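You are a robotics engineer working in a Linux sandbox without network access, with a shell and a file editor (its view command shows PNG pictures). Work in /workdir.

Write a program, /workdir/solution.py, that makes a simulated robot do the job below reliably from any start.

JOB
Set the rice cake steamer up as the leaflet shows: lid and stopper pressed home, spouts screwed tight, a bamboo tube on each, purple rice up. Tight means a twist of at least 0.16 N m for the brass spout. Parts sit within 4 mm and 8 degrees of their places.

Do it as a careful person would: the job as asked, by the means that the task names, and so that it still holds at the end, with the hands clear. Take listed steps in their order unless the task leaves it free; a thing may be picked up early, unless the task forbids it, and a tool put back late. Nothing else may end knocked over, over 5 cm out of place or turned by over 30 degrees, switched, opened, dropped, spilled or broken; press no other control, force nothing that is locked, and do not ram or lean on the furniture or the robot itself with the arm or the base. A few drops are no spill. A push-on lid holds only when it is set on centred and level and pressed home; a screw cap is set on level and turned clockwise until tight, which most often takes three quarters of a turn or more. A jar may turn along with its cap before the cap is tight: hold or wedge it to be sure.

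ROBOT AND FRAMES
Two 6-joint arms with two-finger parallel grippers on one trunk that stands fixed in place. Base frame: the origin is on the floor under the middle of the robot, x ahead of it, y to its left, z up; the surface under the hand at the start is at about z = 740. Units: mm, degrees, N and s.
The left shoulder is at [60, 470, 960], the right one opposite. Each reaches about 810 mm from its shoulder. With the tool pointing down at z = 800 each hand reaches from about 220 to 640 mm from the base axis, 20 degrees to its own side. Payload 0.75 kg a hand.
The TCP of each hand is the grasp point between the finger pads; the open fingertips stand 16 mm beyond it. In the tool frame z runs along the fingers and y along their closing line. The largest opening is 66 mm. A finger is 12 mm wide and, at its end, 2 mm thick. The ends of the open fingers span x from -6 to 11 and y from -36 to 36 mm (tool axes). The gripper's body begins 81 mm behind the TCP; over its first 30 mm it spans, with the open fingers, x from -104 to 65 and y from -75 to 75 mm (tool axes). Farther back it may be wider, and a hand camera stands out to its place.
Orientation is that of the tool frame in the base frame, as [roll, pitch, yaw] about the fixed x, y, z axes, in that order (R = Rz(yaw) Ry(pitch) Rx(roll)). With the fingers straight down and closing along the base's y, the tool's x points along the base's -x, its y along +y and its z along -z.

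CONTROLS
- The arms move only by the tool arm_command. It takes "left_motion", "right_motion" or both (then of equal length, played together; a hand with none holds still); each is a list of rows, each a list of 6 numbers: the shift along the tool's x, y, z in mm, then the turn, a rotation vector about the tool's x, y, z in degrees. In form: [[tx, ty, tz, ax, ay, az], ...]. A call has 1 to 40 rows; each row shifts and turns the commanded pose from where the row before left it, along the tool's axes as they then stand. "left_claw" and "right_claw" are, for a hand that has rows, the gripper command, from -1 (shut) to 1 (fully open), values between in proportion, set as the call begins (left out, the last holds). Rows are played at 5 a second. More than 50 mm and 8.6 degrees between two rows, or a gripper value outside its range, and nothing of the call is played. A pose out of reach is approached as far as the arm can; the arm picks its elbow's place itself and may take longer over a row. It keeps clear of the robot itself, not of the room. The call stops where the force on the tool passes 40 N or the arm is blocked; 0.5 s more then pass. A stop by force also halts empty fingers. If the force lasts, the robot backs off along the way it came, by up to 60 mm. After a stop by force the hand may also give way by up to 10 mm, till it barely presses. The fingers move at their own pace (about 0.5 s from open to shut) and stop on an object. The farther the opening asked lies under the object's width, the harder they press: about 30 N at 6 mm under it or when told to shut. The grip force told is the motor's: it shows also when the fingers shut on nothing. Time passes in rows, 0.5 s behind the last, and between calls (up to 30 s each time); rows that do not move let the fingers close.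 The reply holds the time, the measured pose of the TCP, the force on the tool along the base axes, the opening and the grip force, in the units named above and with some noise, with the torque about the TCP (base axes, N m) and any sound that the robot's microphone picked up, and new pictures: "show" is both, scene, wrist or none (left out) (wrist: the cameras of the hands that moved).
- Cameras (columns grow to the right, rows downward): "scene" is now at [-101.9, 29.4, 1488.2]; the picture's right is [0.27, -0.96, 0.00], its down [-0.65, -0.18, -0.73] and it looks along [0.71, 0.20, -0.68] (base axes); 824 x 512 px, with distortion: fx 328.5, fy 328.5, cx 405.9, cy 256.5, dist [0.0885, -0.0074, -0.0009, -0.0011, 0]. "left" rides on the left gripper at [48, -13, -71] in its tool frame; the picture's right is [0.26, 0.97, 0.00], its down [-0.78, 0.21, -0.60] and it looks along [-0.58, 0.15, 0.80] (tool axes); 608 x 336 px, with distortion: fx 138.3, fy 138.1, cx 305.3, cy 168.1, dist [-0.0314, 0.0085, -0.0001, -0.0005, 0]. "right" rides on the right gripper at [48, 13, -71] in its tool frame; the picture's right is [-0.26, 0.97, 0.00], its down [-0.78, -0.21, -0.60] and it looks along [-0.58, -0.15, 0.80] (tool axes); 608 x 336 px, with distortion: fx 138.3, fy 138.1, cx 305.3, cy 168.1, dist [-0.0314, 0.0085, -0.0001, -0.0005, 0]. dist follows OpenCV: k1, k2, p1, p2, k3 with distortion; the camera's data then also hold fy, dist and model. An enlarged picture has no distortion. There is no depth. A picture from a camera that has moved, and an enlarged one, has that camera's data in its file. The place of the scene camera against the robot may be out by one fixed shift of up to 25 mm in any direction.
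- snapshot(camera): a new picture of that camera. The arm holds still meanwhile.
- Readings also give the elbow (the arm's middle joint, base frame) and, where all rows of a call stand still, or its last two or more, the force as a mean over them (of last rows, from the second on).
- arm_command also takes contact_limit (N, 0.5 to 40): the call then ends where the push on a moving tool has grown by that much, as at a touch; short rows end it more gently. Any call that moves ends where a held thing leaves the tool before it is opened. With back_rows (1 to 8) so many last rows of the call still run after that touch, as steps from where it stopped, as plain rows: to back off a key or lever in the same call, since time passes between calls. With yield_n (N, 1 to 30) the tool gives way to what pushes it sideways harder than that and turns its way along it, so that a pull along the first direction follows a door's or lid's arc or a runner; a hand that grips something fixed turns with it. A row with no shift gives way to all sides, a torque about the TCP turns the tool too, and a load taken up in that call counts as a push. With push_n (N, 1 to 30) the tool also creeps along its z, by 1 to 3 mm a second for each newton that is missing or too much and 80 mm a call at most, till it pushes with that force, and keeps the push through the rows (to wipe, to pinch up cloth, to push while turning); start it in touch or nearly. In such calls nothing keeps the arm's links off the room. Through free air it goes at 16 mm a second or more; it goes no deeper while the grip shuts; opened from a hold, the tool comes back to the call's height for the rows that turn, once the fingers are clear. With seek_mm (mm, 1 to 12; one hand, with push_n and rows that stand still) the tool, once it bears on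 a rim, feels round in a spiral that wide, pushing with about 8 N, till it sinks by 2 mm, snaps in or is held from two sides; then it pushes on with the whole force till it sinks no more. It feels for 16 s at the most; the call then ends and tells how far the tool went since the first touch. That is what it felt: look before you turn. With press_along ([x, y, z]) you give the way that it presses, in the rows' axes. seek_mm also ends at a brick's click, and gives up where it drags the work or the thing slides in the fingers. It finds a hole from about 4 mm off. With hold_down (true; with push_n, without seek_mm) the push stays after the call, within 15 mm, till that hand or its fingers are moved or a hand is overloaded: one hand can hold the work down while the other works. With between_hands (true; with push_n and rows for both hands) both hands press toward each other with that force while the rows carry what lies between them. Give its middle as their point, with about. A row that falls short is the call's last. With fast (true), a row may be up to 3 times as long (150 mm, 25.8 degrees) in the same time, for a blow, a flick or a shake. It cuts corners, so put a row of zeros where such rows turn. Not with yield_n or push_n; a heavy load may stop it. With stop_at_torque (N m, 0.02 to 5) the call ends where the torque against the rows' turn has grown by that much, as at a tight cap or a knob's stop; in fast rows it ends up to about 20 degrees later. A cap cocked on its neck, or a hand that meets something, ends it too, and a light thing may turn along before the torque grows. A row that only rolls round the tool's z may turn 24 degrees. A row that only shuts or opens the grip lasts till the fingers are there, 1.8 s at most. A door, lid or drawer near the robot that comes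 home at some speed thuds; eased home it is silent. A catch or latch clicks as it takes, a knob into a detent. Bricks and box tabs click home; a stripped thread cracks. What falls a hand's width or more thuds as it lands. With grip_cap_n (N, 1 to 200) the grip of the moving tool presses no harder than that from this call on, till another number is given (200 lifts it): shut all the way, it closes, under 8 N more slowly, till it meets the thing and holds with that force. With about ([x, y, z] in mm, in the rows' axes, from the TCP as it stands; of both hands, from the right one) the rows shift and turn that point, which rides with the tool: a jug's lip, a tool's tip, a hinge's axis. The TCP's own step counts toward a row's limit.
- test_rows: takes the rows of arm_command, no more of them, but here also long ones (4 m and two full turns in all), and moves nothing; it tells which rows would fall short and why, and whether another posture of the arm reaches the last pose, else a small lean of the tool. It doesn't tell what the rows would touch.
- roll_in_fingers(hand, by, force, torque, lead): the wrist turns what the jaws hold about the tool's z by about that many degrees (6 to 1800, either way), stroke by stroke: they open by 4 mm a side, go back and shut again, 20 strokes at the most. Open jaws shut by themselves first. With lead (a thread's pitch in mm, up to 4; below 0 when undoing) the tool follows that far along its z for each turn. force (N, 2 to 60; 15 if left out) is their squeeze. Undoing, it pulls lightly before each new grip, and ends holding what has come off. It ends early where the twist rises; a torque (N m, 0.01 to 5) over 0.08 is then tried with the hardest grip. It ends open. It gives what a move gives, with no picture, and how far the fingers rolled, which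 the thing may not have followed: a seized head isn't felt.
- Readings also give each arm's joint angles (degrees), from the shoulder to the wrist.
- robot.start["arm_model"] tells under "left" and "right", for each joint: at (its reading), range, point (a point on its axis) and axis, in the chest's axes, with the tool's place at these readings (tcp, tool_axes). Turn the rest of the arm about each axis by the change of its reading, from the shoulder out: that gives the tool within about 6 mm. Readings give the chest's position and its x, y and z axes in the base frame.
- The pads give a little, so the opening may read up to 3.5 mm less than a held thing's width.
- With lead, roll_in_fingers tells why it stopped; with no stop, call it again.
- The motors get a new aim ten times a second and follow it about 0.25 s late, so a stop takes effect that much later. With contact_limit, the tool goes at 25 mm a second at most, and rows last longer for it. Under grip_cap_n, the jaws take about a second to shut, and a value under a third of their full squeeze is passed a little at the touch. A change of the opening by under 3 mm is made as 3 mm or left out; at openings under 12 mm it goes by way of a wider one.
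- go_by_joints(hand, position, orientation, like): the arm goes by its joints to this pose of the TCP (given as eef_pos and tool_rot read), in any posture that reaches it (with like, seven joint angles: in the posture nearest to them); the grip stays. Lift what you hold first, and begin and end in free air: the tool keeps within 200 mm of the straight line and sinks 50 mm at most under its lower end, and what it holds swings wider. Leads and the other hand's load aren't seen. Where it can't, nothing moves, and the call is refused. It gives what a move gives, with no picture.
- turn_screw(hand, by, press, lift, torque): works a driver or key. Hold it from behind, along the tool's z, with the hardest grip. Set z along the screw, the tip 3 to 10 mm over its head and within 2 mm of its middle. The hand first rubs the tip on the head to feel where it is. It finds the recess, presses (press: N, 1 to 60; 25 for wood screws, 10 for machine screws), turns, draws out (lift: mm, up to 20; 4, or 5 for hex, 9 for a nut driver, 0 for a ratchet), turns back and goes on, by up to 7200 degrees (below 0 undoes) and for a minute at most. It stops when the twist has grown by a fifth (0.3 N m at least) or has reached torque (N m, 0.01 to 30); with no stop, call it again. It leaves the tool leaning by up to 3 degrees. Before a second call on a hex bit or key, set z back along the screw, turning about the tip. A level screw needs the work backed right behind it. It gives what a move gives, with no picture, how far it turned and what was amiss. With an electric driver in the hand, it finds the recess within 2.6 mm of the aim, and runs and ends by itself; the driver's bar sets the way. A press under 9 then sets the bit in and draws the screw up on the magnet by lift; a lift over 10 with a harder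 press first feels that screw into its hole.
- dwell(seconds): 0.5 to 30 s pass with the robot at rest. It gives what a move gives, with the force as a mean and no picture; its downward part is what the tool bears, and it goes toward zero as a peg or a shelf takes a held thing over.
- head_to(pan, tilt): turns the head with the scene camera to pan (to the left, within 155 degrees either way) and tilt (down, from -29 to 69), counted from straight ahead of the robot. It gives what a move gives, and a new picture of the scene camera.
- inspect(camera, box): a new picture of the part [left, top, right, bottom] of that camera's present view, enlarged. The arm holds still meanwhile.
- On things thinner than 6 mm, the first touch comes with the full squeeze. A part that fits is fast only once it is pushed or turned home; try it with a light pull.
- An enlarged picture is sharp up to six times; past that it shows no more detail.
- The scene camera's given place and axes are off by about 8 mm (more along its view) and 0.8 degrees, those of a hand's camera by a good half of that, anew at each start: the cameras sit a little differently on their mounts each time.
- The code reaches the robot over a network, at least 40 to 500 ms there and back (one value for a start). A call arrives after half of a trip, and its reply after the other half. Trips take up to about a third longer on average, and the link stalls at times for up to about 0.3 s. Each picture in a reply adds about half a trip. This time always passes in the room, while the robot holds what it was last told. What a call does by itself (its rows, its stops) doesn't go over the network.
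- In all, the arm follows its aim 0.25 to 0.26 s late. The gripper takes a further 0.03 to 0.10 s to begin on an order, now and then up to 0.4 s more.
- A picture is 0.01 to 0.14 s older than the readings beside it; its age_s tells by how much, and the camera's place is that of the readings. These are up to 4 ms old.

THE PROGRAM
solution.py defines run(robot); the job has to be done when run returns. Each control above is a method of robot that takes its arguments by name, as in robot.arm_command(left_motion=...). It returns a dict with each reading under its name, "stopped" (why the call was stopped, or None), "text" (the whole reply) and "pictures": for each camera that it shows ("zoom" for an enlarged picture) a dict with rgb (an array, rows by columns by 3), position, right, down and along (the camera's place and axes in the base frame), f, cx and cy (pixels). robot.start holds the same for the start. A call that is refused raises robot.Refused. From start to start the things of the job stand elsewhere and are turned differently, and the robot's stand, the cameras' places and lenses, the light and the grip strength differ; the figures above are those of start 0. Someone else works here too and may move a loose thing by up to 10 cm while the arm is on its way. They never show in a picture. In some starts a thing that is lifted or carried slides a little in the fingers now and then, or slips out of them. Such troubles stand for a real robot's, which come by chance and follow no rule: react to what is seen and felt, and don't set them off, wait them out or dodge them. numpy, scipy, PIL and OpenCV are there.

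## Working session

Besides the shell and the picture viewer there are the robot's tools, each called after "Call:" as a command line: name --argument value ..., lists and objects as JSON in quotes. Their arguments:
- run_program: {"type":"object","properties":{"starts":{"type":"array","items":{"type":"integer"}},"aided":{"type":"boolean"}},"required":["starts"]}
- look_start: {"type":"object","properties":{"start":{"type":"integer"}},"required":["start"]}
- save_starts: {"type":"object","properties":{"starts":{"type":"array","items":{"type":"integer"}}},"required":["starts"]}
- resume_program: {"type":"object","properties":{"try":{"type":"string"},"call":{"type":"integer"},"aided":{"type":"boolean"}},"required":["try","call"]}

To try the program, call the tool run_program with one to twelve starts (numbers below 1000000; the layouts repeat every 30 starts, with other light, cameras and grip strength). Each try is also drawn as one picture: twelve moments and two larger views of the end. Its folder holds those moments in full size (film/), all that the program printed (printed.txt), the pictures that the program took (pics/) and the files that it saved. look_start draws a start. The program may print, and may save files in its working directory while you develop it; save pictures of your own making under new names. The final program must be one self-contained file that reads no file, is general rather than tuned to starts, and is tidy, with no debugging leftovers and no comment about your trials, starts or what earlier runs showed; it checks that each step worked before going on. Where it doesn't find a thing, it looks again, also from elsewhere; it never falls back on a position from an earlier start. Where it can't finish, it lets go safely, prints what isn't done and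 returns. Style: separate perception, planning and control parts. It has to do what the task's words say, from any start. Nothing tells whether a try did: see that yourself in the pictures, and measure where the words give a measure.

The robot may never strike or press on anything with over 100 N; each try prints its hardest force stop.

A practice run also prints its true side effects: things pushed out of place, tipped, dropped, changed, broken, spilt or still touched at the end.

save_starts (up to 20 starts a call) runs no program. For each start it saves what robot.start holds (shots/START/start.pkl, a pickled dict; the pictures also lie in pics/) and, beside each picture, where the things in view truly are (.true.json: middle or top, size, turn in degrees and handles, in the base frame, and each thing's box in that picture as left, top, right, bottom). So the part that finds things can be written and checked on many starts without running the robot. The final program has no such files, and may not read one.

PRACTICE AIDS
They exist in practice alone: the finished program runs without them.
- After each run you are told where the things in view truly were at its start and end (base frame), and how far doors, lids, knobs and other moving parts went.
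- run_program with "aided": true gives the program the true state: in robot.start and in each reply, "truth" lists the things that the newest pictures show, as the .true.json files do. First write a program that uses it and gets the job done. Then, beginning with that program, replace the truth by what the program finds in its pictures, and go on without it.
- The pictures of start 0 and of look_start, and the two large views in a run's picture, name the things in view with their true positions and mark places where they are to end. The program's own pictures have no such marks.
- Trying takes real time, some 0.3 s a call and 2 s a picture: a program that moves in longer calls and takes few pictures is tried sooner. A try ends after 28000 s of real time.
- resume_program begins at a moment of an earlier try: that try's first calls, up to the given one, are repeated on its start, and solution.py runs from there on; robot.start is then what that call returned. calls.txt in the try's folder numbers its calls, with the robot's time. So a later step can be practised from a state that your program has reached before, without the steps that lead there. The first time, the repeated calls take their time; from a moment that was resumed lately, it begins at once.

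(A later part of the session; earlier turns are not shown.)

View /workdir/runs/002_start0/pics/001_zoom.png

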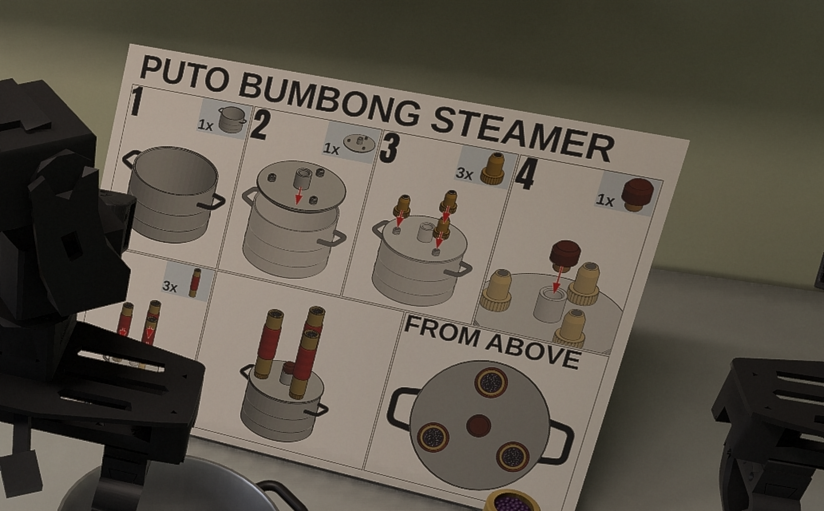

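View /workdir/runs/002_start0/pics/002_zoom.png

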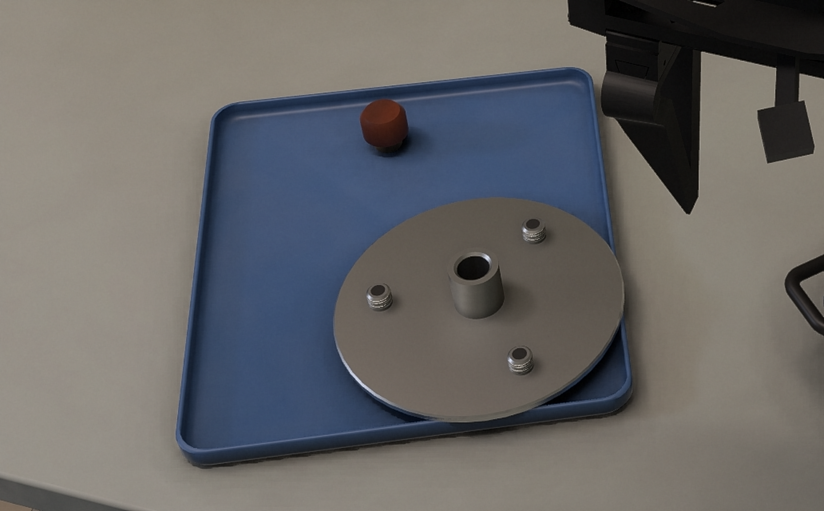

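View /workdir/runs/002_start0/pics/003_zoom.png

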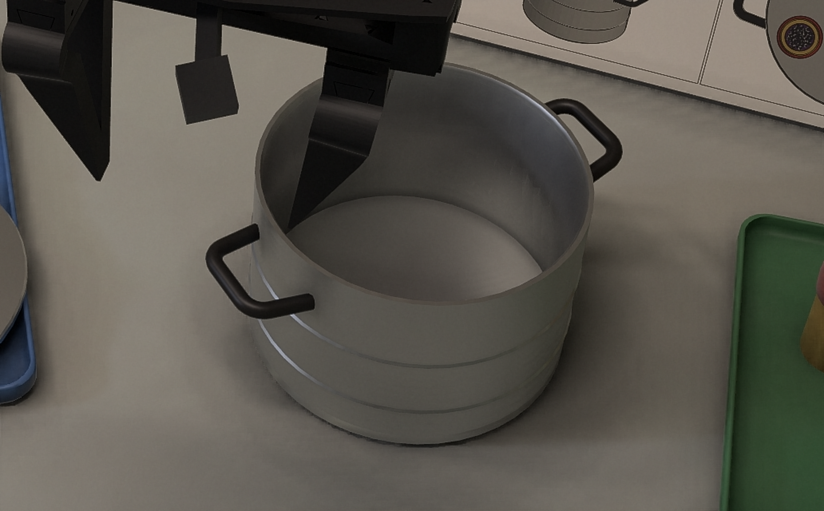

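View /workdir/runs/002_start0/pics/004_zoom.png

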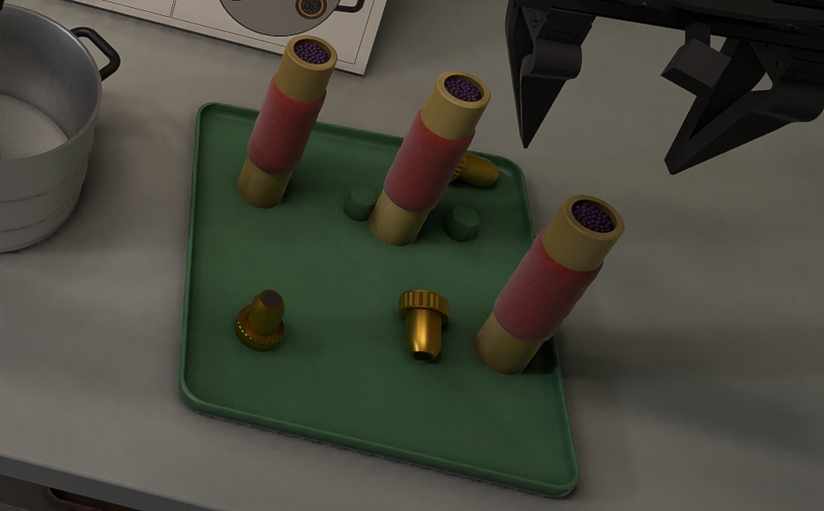

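View /workdir/runs/002_start0/film.png

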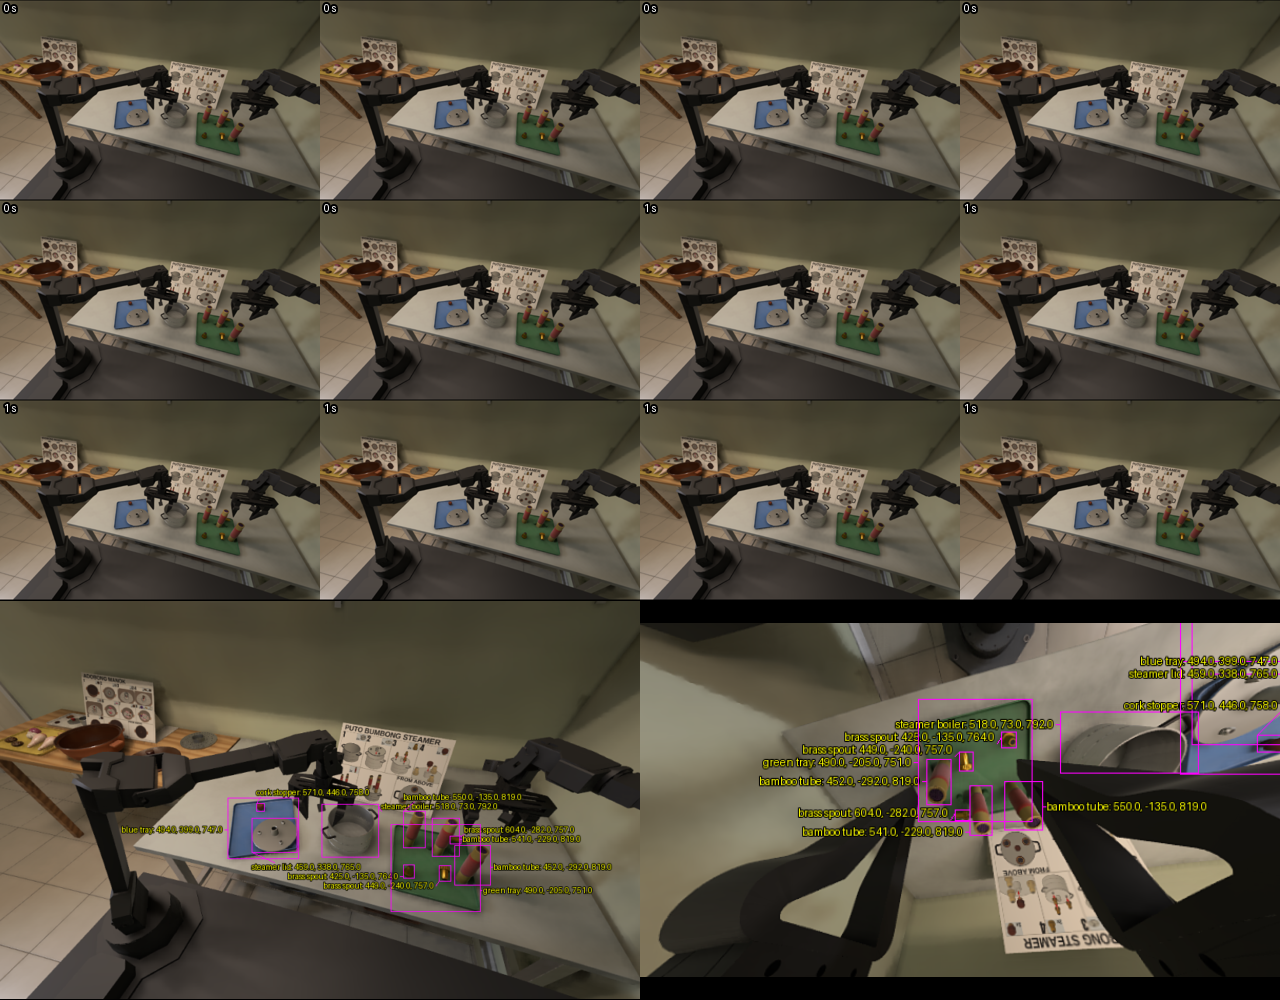

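```bash
cd /workdir; python3 - <<'EOF'
import json,pickle
for s in range(20):
    t=json.load(open(f'shots/{s}/pics/000_scene.true.json'))['things']
    st=pickle.load(open(f'shots/{s}/start.pkl','rb'))
    print('== start',s, st['left_eef_pos'],st['right_eef_pos'],st['head pan, tilt'],st['chest position'], st['pictures']['scene']['position'], st['pictures']['scene']['f'],st['pictures']['left']['f'])
    for o in t:
        print('   ',o['name'],o['centre'],o['size'],o['yaw'],o['tilt'],o['foot_top_z'])
EOF
```

```text
== start 0 [328.9, 131.3, 1031.8] [390.4, -232.6, 1026.4] [15.6, 42.7] [0.0, -0.1, 959.9] [-101.9   29.4 1488.2] 328.5 138.3
    steamer boiler [518.0, 73.0, 792.0] [221.0, 157.0, 105.0] -46.0 0 [740.0, 845.0]
    bamboo tube [550.0, -135.0, 819.0] [37.0, 37.0, 150.0] 90.0 0 [744.0, 894.0]
    bamboo tube [452.0, -292.0, 819.0] [37.0, 37.0, 150.0] -22.0 0 [744.0, 894.0]
    bamboo tube [541.0, -229.0, 819.0] [37.0, 37.0, 150.0] 79.0 0 [744.0, 894.0]
    steamer lid [459.0, 338.0, 765.0] [162.0, 162.0, 40.0] 16.0 1 [743.0, 787.0]
    cork stopper [571.0, 446.0, 758.0] [28.0, 28.0, 29.0] 57.0 0 [744.0, 773.0]
    brass spout [425.0, -135.0, 764.0] [30.0, 30.0, 40.0] 90.0 0 [744.0, 784.0]
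    brass spout [449.0, -240.0, 757.0] [30.0, 30.0, 40.0] 178.0 102 [738.0, 775.0]
    brass spout [604.0, -282.0, 757.0] [30.0, 30.0, 40.0] -92.0 102 [738.0, 775.0]
    green tray [490.0, -205.0, 751.0] [240.0, 270.0, 22.0] -90.0 0 [740.0, 762.0]
    blue tray [494.0, 399.0, 747.0] [240.0, 270.0, 14.0] -66.0 0 [740.0, 754.0]
== start 1 [275.4, 91.2, 1065.4] [365.5, -202.9, 1004.8] [5.8, 41.5] [0.0, -0.1, 959.8] [ -97.1   11.1 1490.5] 324.9 138.3
    steamer boiler [531.0, 62.0, 792.0] [221.0, 157.0, 105.0] 153.0 0 [740.0, 845.0]
    bamboo tube [550.0, -135.0, 819.0] [37.0, 37.0, 150.0] 90.0 0 [744.0, 894.0]
    bamboo tube [519.0, -206.0, 819.0] [37.0, 37.0, 150.0] -164.0 0 [744.0, 894.0]
    bamboo tube [337.0, -308.0, 815.0] [37.0, 37.0, 150.0] 13.0 0 [740.0, 890.0]
    steamer lid [429.0, 352.0, 764.0] [162.0, 162.0, 40.0] -87.0 0 [744.0, 784.0]
    cork stopper [556.0, 368.0, 758.0] [28.0, 28.0, 29.0] -73.0 0 [744.0, 773.0]
    brass spout [425.0, -135.0, 764.0] [30.0, 30.0, 40.0] 90.0 0 [744.0, 784.0]
    brass spout [457.0, -214.0, 757.0] [30.0, 30.0, 40.0] -105.0 102 [738.0, 775.0]
    brass spout [495.0, -284.0, 757.0] [30.0, 30.0, 40.0] 136.0 102 [738.0, 775.0]
    green tray [490.0, -205.0, 751.0] [240.0, 270.0, 22.0] -90.0 0 [740.0, 762.0]
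== start 2 [320.7, 150.8, 1057.5] [317.9, -156.8, 1066.2] [11.0, 45.2] [-0.0, -0.0, 959.9] [-102.8   20.3 1483.6] 371.1 138.3
    steamer boiler [485.0, 69.0, 792.0] [221.0, 157.0, 105.0] 151.0 0 [740.0, 845.0]
    bamboo tube [550.0, -135.0, 819.0] [37.0, 37.0, 150.0] 90.0 0 [744.0, 894.0]
    bamboo tube [588.0, -277.0, 819.0] [37.0, 37.0, 150.0] 166.0 0 [744.0, 894.0]
    bamboo tube [438.0, -286.0, 819.0] [37.0, 37.0, 150.0] -49.0 0 [744.0, 894.0]
    steamer lid [456.0, 389.0, 764.0] [162.0, 162.0, 40.0] -101.0 0 [744.0, 784.0]
    cork stopper [571.0, 350.0, 758.0] [28.0, 28.0, 29.0] 0.0 0 [744.0, 773.0]
    brass spout [425.0, -135.0, 764.0] [30.0, 30.0, 40.0] 90.0 0 [744.0, 784.0]
    brass spout [516.0, -290.0, 757.0] [30.0, 30.0, 40.0] -144.0 102 [734.0, 780.0]
    brass spout [655.0, -223.0, 753.0] [30.0, 30.0, 40.0] 43.0 102 [734.0, 771.0]
    green tray [490.0, -205.0, 751.0] [240.0, 270.0, 22.0] -90.0 0 [740.0, 762.0]
    blue tray [490.0, 382.0, 747.0] [240.0, 270.0, 14.0] -101.0 0 [740.0, 754.0]
== start 3 [338.3, 103.2, 975.8] [260.7, -126.6, 1098.3] [0.6, 38.0] [-0.0, -0.0, 960.2] [-9.2800e+01  1.1000e+00  1.4975e+03] 308.0 138.3
    steamer boiler [523.0, 79.0, 792.0] [221.0, 157.0, 105.0] 8.0 0 [740.0, 845.0]
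    bamboo tube [543.0, -191.0, 819.0] [37.0, 37.0, 150.0] 98.0 0 [744.0, 894.0]
    bamboo tube [604.0, -251.0, 819.0] [37.0, 37.0, 150.0] -7.0 0 [744.0, 894.0]
    bamboo tube [507.0, -327.0, 819.0] [37.0, 37.0, 150.0] -45.0 0 [744.0, 894.0]
    steamer lid [447.0, 358.0, 764.0] [162.0, 162.0, 40.0] -85.0 0 [744.0, 784.0]
    cork stopper [588.0, 371.0, 758.0] [28.0, 28.0, 29.0] -157.0 0 [744.0, 773.0]
    brass spout [419.0, -209.0, 764.0] [30.0, 30.0, 40.0] 98.0 0 [744.0, 784.0]
    brass spout [378.0, -258.0, 757.0] [30.0, 30.0, 40.0] 113.0 102 [738.0, 775.0]
    brass spout [561.0, -355.0, 757.0] [30.0, 30.0, 40.0] -174.0 101 [736.0, 777.0]
    blue tray [482.0, 362.0, 747.0] [240.0, 270.0, 14.0] -85.0 0 [740.0, 754.0]
    green tray [493.0, -269.0, 751.0] [240.0, 270.0, 22.0] -82.0 0 [740.0, 762.0]
== start 4 [347.6, 66.8, 974.8] [314.3, -276.4, 1082.2] [11.2, 46.4] [0.1, -0.0, 960.0] [-104.4   20.2 1481.4] 336.8 138.3
    steamer boiler [424.0, -7.0, 792.0] [221.0, 157.0, 105.0] 39.0 0 [740.0, 845.0]
    bamboo tube [521.0, -236.0, 819.0] [37.0, 37.0, 150.0] 88.0 0 [744.0, 894.0]
    bamboo tube [286.0, -361.0, 815.0] [37.0, 37.0, 150.0] 142.0 0 [740.0, 890.0]
    bamboo tube [552.0, -339.0, 819.0] [37.0, 37.0, 150.0] 114.0 0 [744.0, 894.0]
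    steamer lid [375.0, 322.0, 765.0] [162.0, 162.0, 40.0] -26.0 1 [743.0, 786.0]
    cork stopper [542.0, 302.0, 758.0] [28.0, 28.0, 29.0] -149.0 0 [744.0, 773.0]
    brass spout [396.0, -231.0, 764.0] [30.0, 30.0, 40.0] 88.0 0 [744.0, 784.0]
    brass spout [461.0, -321.0, 757.0] [30.0, 30.0, 40.0] 3.0 102 [738.0, 775.0]
    brass spout [348.0, -279.0, 757.0] [30.0, 30.0, 40.0] 117.0 102 [738.0, 775.0]
    blue tray [429.0, 300.0, 747.0] [240.0, 270.0, 14.0] -92.0 0 [740.0, 754.0]
    green tray [458.0, -304.0, 751.0] [240.0, 270.0, 22.0] -92.0 0 [740.0, 762.0]
    leaflet [707.0, 93.0, 873.0] [420.0, 193.0, 265.0] -87.0 0 [740.0, 1005.0]
== start 5 [342.5, 89.9, 1040.9] [339.3, -244.8, 1106.4] [8.6, 45.6] [0.0, -0.2, 959.9] [-102.6   15.8 1482.8] 416.4 138.3
    steamer boiler [476.0, 39.0, 792.0] [221.0, 157.0, 105.0] -6.0 0 [740.0, 845.0]
    bamboo tube [581.0, -181.0, 819.0] [37.0, 37.0, 150.0] 88.0 0 [744.0, 894.0]
    bamboo tube [512.0, -344.0, 819.0] [37.0, 37.0, 150.0] -48.0 0 [744.0, 894.0]
    bamboo tube [631.0, -261.0, 819.0] [37.0, 37.0, 150.0] 91.0 0 [744.0, 894.0]
    steamer lid [406.0, 363.0, 765.0] [162.0, 162.0, 40.0] 74.0 1 [744.0, 786.0]
    cork stopper [532.0, 322.0, 758.0] [28.0, 28.0, 29.0] -97.0 0 [744.0, 773.0]
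    brass spout [456.0, -177.0, 764.0] [30.0, 30.0, 40.0] 88.0 0 [744.0, 784.0]
    brass spout [434.0, -228.0, 757.0] [30.0, 30.0, 40.0] 49.0 102 [738.0, 775.0]
    brass spout [451.0, -317.0, 764.0] [30.0, 30.0, 40.0] 88.0 0 [744.0, 784.0]
    green tray [519.0, -249.0, 751.0] [240.0, 270.0, 22.0] -92.0 0 [740.0, 762.0]
    blue tray [461.0, 358.0, 747.0] [240.0, 270.0, 14.0] -96.0 0 [740.0, 754.0]
== start 6 [349.3, 60.5, 1031.7] [348.4, -232.2, 1067.9] [8.9, 53.0] [-0.0, -0.1, 960.0] [-112.7   14.8 1469.9] 382.2 138.3
    steamer boiler [422.0, 35.0, 792.0] [221.0, 157.0, 105.0] 18.0 0 [740.0, 845.0]
    bamboo tube [447.0, -172.0, 819.0] [37.0, 37.0, 150.0] 93.0 0 [744.0, 894.0]
    bamboo tube [454.0, -340.0, 819.0] [37.0, 37.0, 150.0] 167.0 0 [744.0, 894.0]
    bamboo tube [344.0, -259.0, 819.0] [37.0, 37.0, 150.0] 82.0 0 [744.0, 894.0]
    steamer lid [408.0, 298.0, 764.0] [162.0, 162.0, 40.0] -178.0 0 [744.0, 784.0]
    cork stopper [520.0, 359.0, 758.0] [28.0, 28.0, 29.0] -112.0 0 [744.0, 773.0]
    brass spout [322.0, -178.0, 764.0] [30.0, 30.0, 40.0] 93.0 0 [744.0, 784.0]
    brass spout [401.0, -326.0, 757.0] [30.0, 30.0, 40.0] 46.0 102 [733.0, 781.0]
    brass spout [505.0, -304.0, 757.0] [30.0, 30.0, 40.0] -35.0 101 [736.0, 777.0]
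    green tray [390.0, -245.0, 751.0] [240.0, 270.0, 22.0] -87.0 0 [740.0, 762.0]
    blue tray [403.0, 325.0, 747.0] [240.0, 270.0, 14.0] -83.0 0 [740.0, 754.0]
    leaflet [699.0, -16.0, 873.0] [420.0, 193.0, 265.0] -88.0 0 [740.0, 1005.0]
== start 7 [272.7, 98.9, 1079.2] [302.3, -184.7, 1092.8] [-4.1, 58.6] [-0.1, 0.2, 960.0] [-120.5   -6.3 1460.8] 319.3 138.3
    steamer boiler [403.0, 61.0, 792.0] [221.0, 157.0, 105.0] 28.0 0 [740.0, 845.0]
    bamboo tube [434.0, -157.0, 819.0] [37.0, 37.0, 150.0] 92.0 0 [744.0, 894.0]
    bamboo tube [394.0, -237.0, 819.0] [37.0, 37.0, 150.0] -35.0 0 [744.0, 894.0]
    bamboo tube [548.0, -328.0, 815.0] [37.0, 37.0, 150.0] 159.0 0 [740.0, 890.0]
    steamer lid [345.0, 351.0, 764.0] [162.0, 162.0, 40.0] -35.0 0 [744.0, 784.0]
    cork stopper [495.0, 293.0, 758.0] [28.0, 28.0, 29.0] 36.0 0 [744.0, 773.0]
    brass spout [309.0, -161.0, 764.0] [30.0, 30.0, 40.0] 92.0 0 [744.0, 784.0]
    brass spout [300.0, -277.0, 757.0] [30.0, 30.0, 40.0] 105.0 102 [738.0, 775.0]
    brass spout [493.0, -235.0, 757.0] [30.0, 30.0, 40.0] -77.0 102 [738.0, 775.0]
    green tray [376.0, -229.0, 751.0] [240.0, 270.0, 22.0] -88.0 0 [740.0, 762.0]
    blue tray [399.0, 357.0, 747.0] [240.0, 270.0, 14.0] -103.0 0 [740.0, 754.0]
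== start 8 [346.6, 68.4, 974.6] [350.7, -276.1, 1021.4] [1.2, 53.6] [-0.1, 0.1, 960.0] [-112.4    2.  1468.9] 297.2 138.3
    steamer boiler [473.0, 31.0, 792.0] [221.0, 157.0, 105.0] 7.0 0 [740.0, 845.0]
    bamboo tube [525.0, -233.0, 819.0] [37.0, 37.0, 150.0] 94.0 0 [744.0, 894.0]
    bamboo tube [572.0, -366.0, 819.0] [37.0, 37.0, 150.0] 33.0 0 [744.0, 894.0]
    bamboo tube [469.0, -377.0, 819.0] [37.0, 37.0, 150.0] 40.0 0 [744.0, 894.0]
    steamer lid [408.0, 292.0, 764.0] [162.0, 162.0, 40.0] -150.0 0 [744.0, 784.0]
    cork stopper [551.0, 317.0, 758.0] [28.0, 28.0, 29.0] -110.0 0 [744.0, 773.0]
    brass spout [400.0, -240.0, 764.0] [30.0, 30.0, 40.0] 94.0 0 [744.0, 784.0]
    brass spout [293.0, -389.0, 753.0] [30.0, 30.0, 40.0] 49.0 102 [734.0, 771.0]
    brass spout [492.0, -289.0, 757.0] [30.0, 30.0, 40.0] 99.0 102 [738.0, 775.0]
    green tray [470.0, -306.0, 751.0] [240.0, 270.0, 22.0] -86.0 0 [740.0, 762.0]
    blue tray [437.0, 280.0, 747.0] [240.0, 270.0, 14.0] -88.0 0 [740.0, 754.0]
    leaflet [742.0, 26.0, 873.0] [420.0, 193.0, 265.0] -92.0 0 [740.0, 1005.0]
== start 9 [343.2, 89.5, 1039.9] [313.4, -166.3, 1056.1] [8.0, 60.5] [0.1, 0.0, 959.9] [-124.2   11.6 1458.2] 367.0 138.3
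    steamer boiler [430.0, 60.0, 792.0] [221.0, 157.0, 105.0] -24.0 0 [740.0, 845.0]
    bamboo tube [426.0, -217.0, 819.0] [37.0, 37.0, 150.0] 87.0 0 [744.0, 894.0]
    bamboo tube [352.0, -347.0, 819.0] [37.0, 37.0, 150.0] 163.0 0 [744.0, 894.0]
    bamboo tube [449.0, -325.0, 819.0] [37.0, 37.0, 150.0] 8.0 0 [744.0, 894.0]
    steamer lid [404.0, 353.0, 764.0] [162.0, 162.0, 40.0] 98.0 0 [744.0, 784.0]
    cork stopper [524.0, 373.0, 758.0] [28.0, 28.0, 29.0] -93.0 0 [744.0, 773.0]
    brass spout [301.0, -210.0, 764.0] [30.0, 30.0, 40.0] 87.0 0 [744.0, 784.0]
    brass spout [450.0, -267.0, 757.0] [30.0, 30.0, 40.0] 111.0 102 [738.0, 775.0]
    brass spout [348.0, -261.0, 757.0] [30.0, 30.0, 40.0] 79.0 102 [738.0, 775.0]
    green tray [362.0, -284.0, 751.0] [240.0, 270.0, 22.0] -93.0 0 [740.0, 762.0]
    leaflet [682.0, -43.0, 873.0] [420.0, 193.0, 265.0] -88.0 0 [740.0, 1005.0]
    blue tray [415.0, 376.0, 747.0] [240.0, 270.0, 14.0] -77.0 0 [740.0, 754.0]
== start 10 [347.5, 68.4, 1030.7] [260.0, -128.3, 1073.4] [10.8, 48.6] [0.0, 0.0, 960.2] [-107.    19.  1477.5] 330.6 138.3
    steamer boiler [515.0, 33.0, 792.0] [221.0, 157.0, 105.0] 172.0 0 [740.0, 845.0]
    bamboo tube [536.0, -188.0, 819.0] [37.0, 37.0, 150.0] 94.0 0 [744.0, 894.0]
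    bamboo tube [474.0, -303.0, 819.0] [37.0, 37.0, 150.0] -161.0 0 [744.0, 894.0]
    bamboo tube [635.0, -266.0, 815.0] [37.0, 37.0, 150.0] -163.0 0 [740.0, 890.0]
    steamer lid [440.0, 365.0, 764.0] [162.0, 162.0, 40.0] -84.0 0 [744.0, 784.0]
    cork stopper [567.0, 339.0, 758.0] [28.0, 28.0, 29.0] 96.0 0 [744.0, 773.0]
    brass spout [412.0, -196.0, 764.0] [30.0, 30.0, 40.0] 94.0 0 [744.0, 784.0]
    brass spout [468.0, -234.0, 757.0] [30.0, 30.0, 40.0] 61.0 102 [738.0, 775.0]
    brass spout [599.0, -342.0, 757.0] [30.0, 30.0, 40.0] 105.0 102 [738.0, 775.0]
    green tray [481.0, -262.0, 751.0] [240.0, 270.0, 22.0] -86.0 0 [740.0, 762.0]
    blue tray [475.0, 369.0, 747.0] [240.0, 270.0, 14.0] -84.0 0 [740.0, 754.0]
== start 11 [335.6, 112.4, 976.3] [320.0, -152.4, 1053.6] [-1.0, 45.0] [0.0, 0.1, 960.1] [-100.6   -1.8 1483.9] 317.2 138.3
    steamer boiler [366.0, 52.0, 792.0] [221.0, 157.0, 105.0] 154.0 0 [740.0, 845.0]
    bamboo tube [450.0, -168.0, 819.0] [37.0, 37.0, 150.0] 84.0 0 [744.0, 894.0]
    bamboo tube [405.0, -246.0, 819.0] [37.0, 37.0, 150.0] -111.0 0 [744.0, 894.0]
    bamboo tube [525.0, -341.0, 815.0] [37.0, 37.0, 150.0] -179.0 0 [740.0, 890.0]
    steamer lid [341.0, 362.0, 764.0] [162.0, 162.0, 40.0] -11.0 0 [744.0, 784.0]
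    cork stopper [489.0, 365.0, 758.0] [28.0, 28.0, 29.0] -171.0 0 [744.0, 773.0]
    brass spout [325.0, -155.0, 764.0] [30.0, 30.0, 40.0] 84.0 0 [744.0, 784.0]
    brass spout [315.0, -279.0, 757.0] [30.0, 30.0, 40.0] -96.0 102 [738.0, 775.0]
    brass spout [362.0, -319.0, 757.0] [30.0, 30.0, 40.0] 66.0 102 [738.0, 775.0]
    green tray [383.0, -232.0, 751.0] [240.0, 270.0, 22.0] -96.0 0 [740.0, 762.0]
    blue tray [381.0, 354.0, 747.0] [240.0, 270.0, 14.0] -86.0 0 [740.0, 754.0]
    leaflet [701.0, -48.0, 873.0] [420.0, 193.0, 265.0] -102.0 0 [740.0, 1005.0]
== start 12 [341.3, 94.8, 1015.6] [369.5, -196.4, 1035.3] [1.4, 42.4] [-0.0, -0.0, 960.1] [ -97.5    2.6 1488.9] 333.4 138.3
    steamer boiler [479.0, 49.0, 792.0] [221.0, 157.0, 105.0] 160.0 0 [740.0, 845.0]
    bamboo tube [563.0, -223.0, 819.0] [37.0, 37.0, 150.0] 84.0 0 [744.0, 894.0]
    bamboo tube [407.0, -262.0, 819.0] [37.0, 37.0, 150.0] 52.0 0 [744.0, 894.0]
    bamboo tube [482.0, -354.0, 819.0] [37.0, 37.0, 150.0] -70.0 0 [744.0, 894.0]
    steamer lid [444.0, 334.0, 764.0] [162.0, 162.0, 40.0] -101.0 0 [744.0, 784.0]
    cork stopper [601.0, 317.0, 758.0] [28.0, 28.0, 29.0] 36.0 0 [744.0, 773.0]
    brass spout [439.0, -210.0, 764.0] [30.0, 30.0, 40.0] 84.0 0 [744.0, 784.0]
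    brass spout [468.0, -296.0, 757.0] [30.0, 30.0, 40.0] 172.0 102 [738.0, 775.0]
    brass spout [588.0, -291.0, 757.0] [30.0, 30.0, 40.0] 54.0 102 [738.0, 775.0]
    green tray [496.0, -286.0, 751.0] [240.0, 270.0, 22.0] -96.0 0 [740.0, 762.0]
    blue tray [478.0, 327.0, 747.0] [240.0, 270.0, 14.0] -101.0 0 [740.0, 754.0]
== start 13 [350.4, 47.2, 975.0] [353.6, -223.5, 1076.5] [2.7, 50.4] [0.0, 0.0, 960.1] [-107.9    4.7 1474.2] 413.3 138.3
    steamer boiler [471.0, 17.0, 792.0] [221.0, 157.0, 105.0] -176.0 0 [740.0, 845.0]
    bamboo tube [547.0, -188.0, 819.0] [37.0, 37.0, 150.0] 100.0 0 [744.0, 894.0]
    bamboo tube [553.0, -289.0, 819.0] [37.0, 37.0, 150.0] -82.0 0 [744.0, 894.0]
    bamboo tube [561.0, -352.0, 819.0] [37.0, 37.0, 150.0] 14.0 0 [744.0, 894.0]
    steamer lid [477.0, 307.0, 765.0] [162.0, 162.0, 40.0] 100.0 1 [744.0, 786.0]
    cork stopper [533.0, 440.0, 758.0] [28.0, 28.0, 29.0] -7.0 0 [744.0, 773.0]
    brass spout [424.0, -209.0, 764.0] [30.0, 30.0, 40.0] 100.0 0 [744.0, 784.0]
    brass spout [482.0, -334.0, 757.0] [30.0, 30.0, 40.0] -22.0 102 [738.0, 775.0]
    brass spout [352.0, -345.0, 753.0] [30.0, 30.0, 40.0] 37.0 102 [734.0, 771.0]
    green tray [500.0, -267.0, 751.0] [240.0, 270.0, 22.0] -80.0 0 [740.0, 762.0]
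    blue tray [516.0, 354.0, 747.0] [240.0, 270.0, 14.0] -82.0 0 [740.0, 754.0]
== start 14 [280.7, 73.3, 1069.0] [359.7, -258.2, 1047.8] [13.1, 48.2] [0.0, -0.1, 960.1] [-107.5   23.2 1478.1] 349.2 138.3
    steamer boiler [516.0, -18.0, 792.0] [221.0, 157.0, 105.0] 18.0 0 [740.0, 845.0]
    bamboo tube [601.0, -210.0, 819.0] [37.0, 37.0, 150.0] 88.0 0 [744.0, 894.0]
    bamboo tube [603.0, -324.0, 819.0] [37.0, 37.0, 150.0] -94.0 0 [744.0, 894.0]
    bamboo tube [572.0, -363.0, 819.0] [37.0, 37.0, 150.0] -139.0 0 [744.0, 894.0]
    steamer lid [527.0, 322.0, 764.0] [162.0, 162.0, 40.0] -14.0 0 [744.0, 784.0]
    cork stopper [659.0, 342.0, 758.0] [28.0, 28.0, 29.0] -85.0 0 [744.0, 773.0]
    brass spout [476.0, -207.0, 764.0] [30.0, 30.0, 40.0] 88.0 0 [744.0, 784.0]
    brass spout [428.0, -315.0, 757.0] [30.0, 30.0, 40.0] 76.0 102 [738.0, 775.0]
    brass spout [537.0, -281.0, 757.0] [30.0, 30.0, 40.0] 73.0 102 [738.0, 775.0]
    green tray [539.0, -279.0, 751.0] [240.0, 270.0, 22.0] -92.0 0 [740.0, 762.0]
== start 15 [345.9, 75.0, 975.9] [402.3, -273.9, 1030.4] [-10.1, 50.1] [0.0, -0.1, 960.0] [-108.8  -17.5 1474.9] 311.8 138.3
    steamer boiler [414.0, -22.0, 792.0] [221.0, 157.0, 105.0] -86.0 0 [740.0, 845.0]
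    bamboo tube [498.0, -221.0, 819.0] [37.0, 37.0, 150.0] 101.0 0 [744.0, 894.0]
    bamboo tube [510.0, -318.0, 819.0] [37.0, 37.0, 150.0] -167.0 0 [744.0, 894.0]
    bamboo tube [449.0, -280.0, 819.0] [37.0, 37.0, 150.0] -43.0 0 [744.0, 894.0]
    steamer lid [399.0, 275.0, 764.0] [162.0, 162.0, 40.0] -100.0 0 [744.0, 784.0]
    cork stopper [522.0, 264.0, 758.0] [28.0, 28.0, 29.0] 96.0 0 [744.0, 773.0]
    brass spout [376.0, -245.0, 764.0] [30.0, 30.0, 40.0] 101.0 0 [744.0, 784.0]
    brass spout [368.0, -417.0, 757.0] [30.0, 30.0, 40.0] -26.0 101 [733.0, 780.0]
    brass spout [346.0, -326.0, 757.0] [30.0, 30.0, 40.0] -90.0 101 [736.0, 777.0]
    green tray [453.0, -301.0, 751.0] [240.0, 270.0, 22.0] -79.0 0 [740.0, 762.0]
    blue tray [433.0, 269.0, 747.0] [240.0, 270.0, 14.0] -100.0 0 [740.0, 754.0]
== start 16 [338.4, 104.3, 1040.6] [303.1, -184.1, 1073.9] [3.3, 55.8] [-0.1, 0.0, 960.0] [-116.     5.3 1465.3] 326.9 138.3
    steamer boiler [477.0, 33.0, 792.0] [221.0, 157.0, 105.0] 139.0 0 [740.0, 845.0]
    bamboo tube [550.0, -185.0, 819.0] [37.0, 37.0, 150.0] 90.0 0 [744.0, 894.0]
    bamboo tube [643.0, -356.0, 815.0] [37.0, 37.0, 150.0] 86.0 0 [740.0, 890.0]
    bamboo tube [489.0, -227.0, 819.0] [37.0, 37.0, 150.0] -63.0 0 [744.0, 894.0]
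    steamer lid [458.0, 323.0, 765.0] [162.0, 162.0, 40.0] 165.0 1 [744.0, 786.0]
    cork stopper [601.0, 354.0, 758.0] [28.0, 28.0, 29.0] -9.0 0 [744.0, 773.0]
    brass spout [425.0, -185.0, 764.0] [30.0, 30.0, 40.0] 90.0 0 [744.0, 784.0]
    brass spout [495.0, -338.0, 757.0] [30.0, 30.0, 40.0] -161.0 101 [736.0, 777.0]
    brass spout [339.0, -318.0, 753.0] [30.0, 30.0, 40.0] -73.0 102 [733.0, 773.0]
    green tray [490.0, -255.0, 751.0] [240.0, 270.0, 22.0] -90.0 0 [740.0, 762.0]
    blue tray [491.0, 359.0, 747.0] [240.0, 270.0, 14.0] -100.0 0 [740.0, 754.0]
== start 17 [317.0, 158.2, 1062.9] [336.0, -110.3, 1038.4] [20.4, 43.5] [0.0, -0.0, 960.0] [-105.6   37.7 1486.6] 297.8 138.3
    steamer boiler [436.0, 77.0, 792.0] [221.0, 157.0, 105.0] 160.0 0 [740.0, 845.0]
    bamboo tube [490.0, -134.0, 819.0] [37.0, 37.0, 150.0] 83.0 0 [744.0, 894.0]
    bamboo tube [396.0, -179.0, 819.0] [37.0, 37.0, 150.0] 116.0 0 [744.0, 894.0]
    bamboo tube [592.0, -203.0, 815.0] [37.0, 37.0, 150.0] -88.0 0 [740.0, 890.0]
    steamer lid [403.0, 402.0, 764.0] [162.0, 162.0, 40.0] -172.0 0 [744.0, 784.0]
    cork stopper [527.0, 333.0, 758.0] [28.0, 28.0, 29.0] 84.0 0 [744.0, 773.0]
    brass spout [366.0, -118.0, 764.0] [30.0, 30.0, 40.0] 83.0 0 [744.0, 784.0]
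    brass spout [445.0, -301.0, 757.0] [30.0, 30.0, 40.0] -174.0 102 [738.0, 775.0]
    brass spout [327.0, -245.0, 757.0] [30.0, 30.0, 40.0] -26.0 102 [738.0, 775.0]
    green tray [422.0, -196.0, 751.0] [240.0, 270.0, 22.0] -97.0 0 [740.0, 762.0]
    blue tray [444.0, 382.0, 747.0] [240.0, 270.0, 14.0] -96.0 0 [740.0, 754.0]
== start 18 [275.7, 91.8, 1076.2] [367.7, -198.1, 1010.9] [-8.8, 47.3] [-0.1, -0.2, 959.9] [-104.7  -15.9 1479.8] 363.8 138.3
    steamer boiler [499.0, 20.0, 792.0] [221.0, 157.0, 105.0] -158.0 0 [740.0, 845.0]
    bamboo tube [550.0, -185.0, 819.0] [37.0, 37.0, 150.0] 90.0 0 [744.0, 894.0]
    bamboo tube [489.0, -294.0, 819.0] [37.0, 37.0, 150.0] 154.0 0 [744.0, 894.0]
    bamboo tube [555.0, -355.0, 819.0] [37.0, 37.0, 150.0] -159.0 0 [744.0, 894.0]
    steamer lid [442.0, 277.0, 764.0] [162.0, 162.0, 40.0] -3.0 0 [744.0, 784.0]
    cork stopper [571.0, 300.0, 758.0] [28.0, 28.0, 29.0] 157.0 0 [744.0, 773.0]
    brass spout [425.0, -185.0, 764.0] [30.0, 30.0, 40.0] 90.0 0 [744.0, 784.0]
    brass spout [647.0, -268.0, 753.0] [30.0, 30.0, 40.0] 102.0 102 [734.0, 771.0]
    brass spout [493.0, -227.0, 757.0] [30.0, 30.0, 40.0] 169.0 102 [738.0, 775.0]
    green tray [490.0, -255.0, 751.0] [240.0, 270.0, 22.0] -90.0 0 [740.0, 762.0]
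    blue tray [490.0, 292.0, 747.0] [240.0, 270.0, 14.0] -89.0 0 [740.0, 754.0]
== start 19 [374.8, 185.4, 1002.6] [390.1, -149.4, 976.4] [-7.3, 54.8] [-0.0, 0.1, 960.0] [-114.9  -11.7 1466.9] 303.3 138.3
    steamer boiler [426.0, 77.0, 792.0] [221.0, 157.0, 105.0] 141.0 0 [740.0, 845.0]
    bamboo tube [500.0, -135.0, 819.0] [37.0, 37.0, 150.0] 90.0 0 [744.0, 894.0]
    bamboo tube [446.0, -294.0, 819.0] [37.0, 37.0, 150.0] 170.0 0 [744.0, 894.0]
    bamboo tube [600.0, -261.0, 815.0] [37.0, 37.0, 150.0] 12.0 0 [740.0, 890.0]
    steamer lid [383.0, 398.0, 764.0] [162.0, 162.0, 40.0] -93.0 0 [744.0, 784.0]
    cork stopper [505.0, 408.0, 758.0] [28.0, 28.0, 29.0] 5.0 0 [744.0, 773.0]
    brass spout [375.0, -135.0, 764.0] [30.0, 30.0, 40.0] 90.0 0 [744.0, 784.0]
    brass spout [309.0, -346.0, 753.0] [30.0, 30.0, 40.0] 57.0 102 [734.0, 771.0]
    brass spout [453.0, -182.0, 757.0] [30.0, 30.0, 40.0] -5.0 102 [738.0, 775.0]
    green tray [440.0, -205.0, 751.0] [240.0, 270.0, 22.0] -90.0 0 [740.0, 762.0]
    blue tray [418.0, 396.0, 747.0] [240.0, 270.0, 14.0] -93.0 0 [740.0, 754.0]
    leaflet [758.0, 31.0, 873.0] [420.0, 193.0, 265.0] -101.0 0 [740.0, 1005.0]
```

```bash
cd /workdir; mkdir -p viz; python3 - <<'EOF'
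import pickle,numpy as np
from PIL import Image
for k in range(0,20,4):
    ims=[pickle.load(open(f'shots/{s}/start.pkl','rb'))['pictures']['scene']['rgb'] for s in range(k,k+4)]
    Image.fromarray(np.vstack([np.hstack(ims[:2]),np.hstack(ims[2:])])).save(f'viz/ov{k}.png')
EOF
```

```text
(no output)
```

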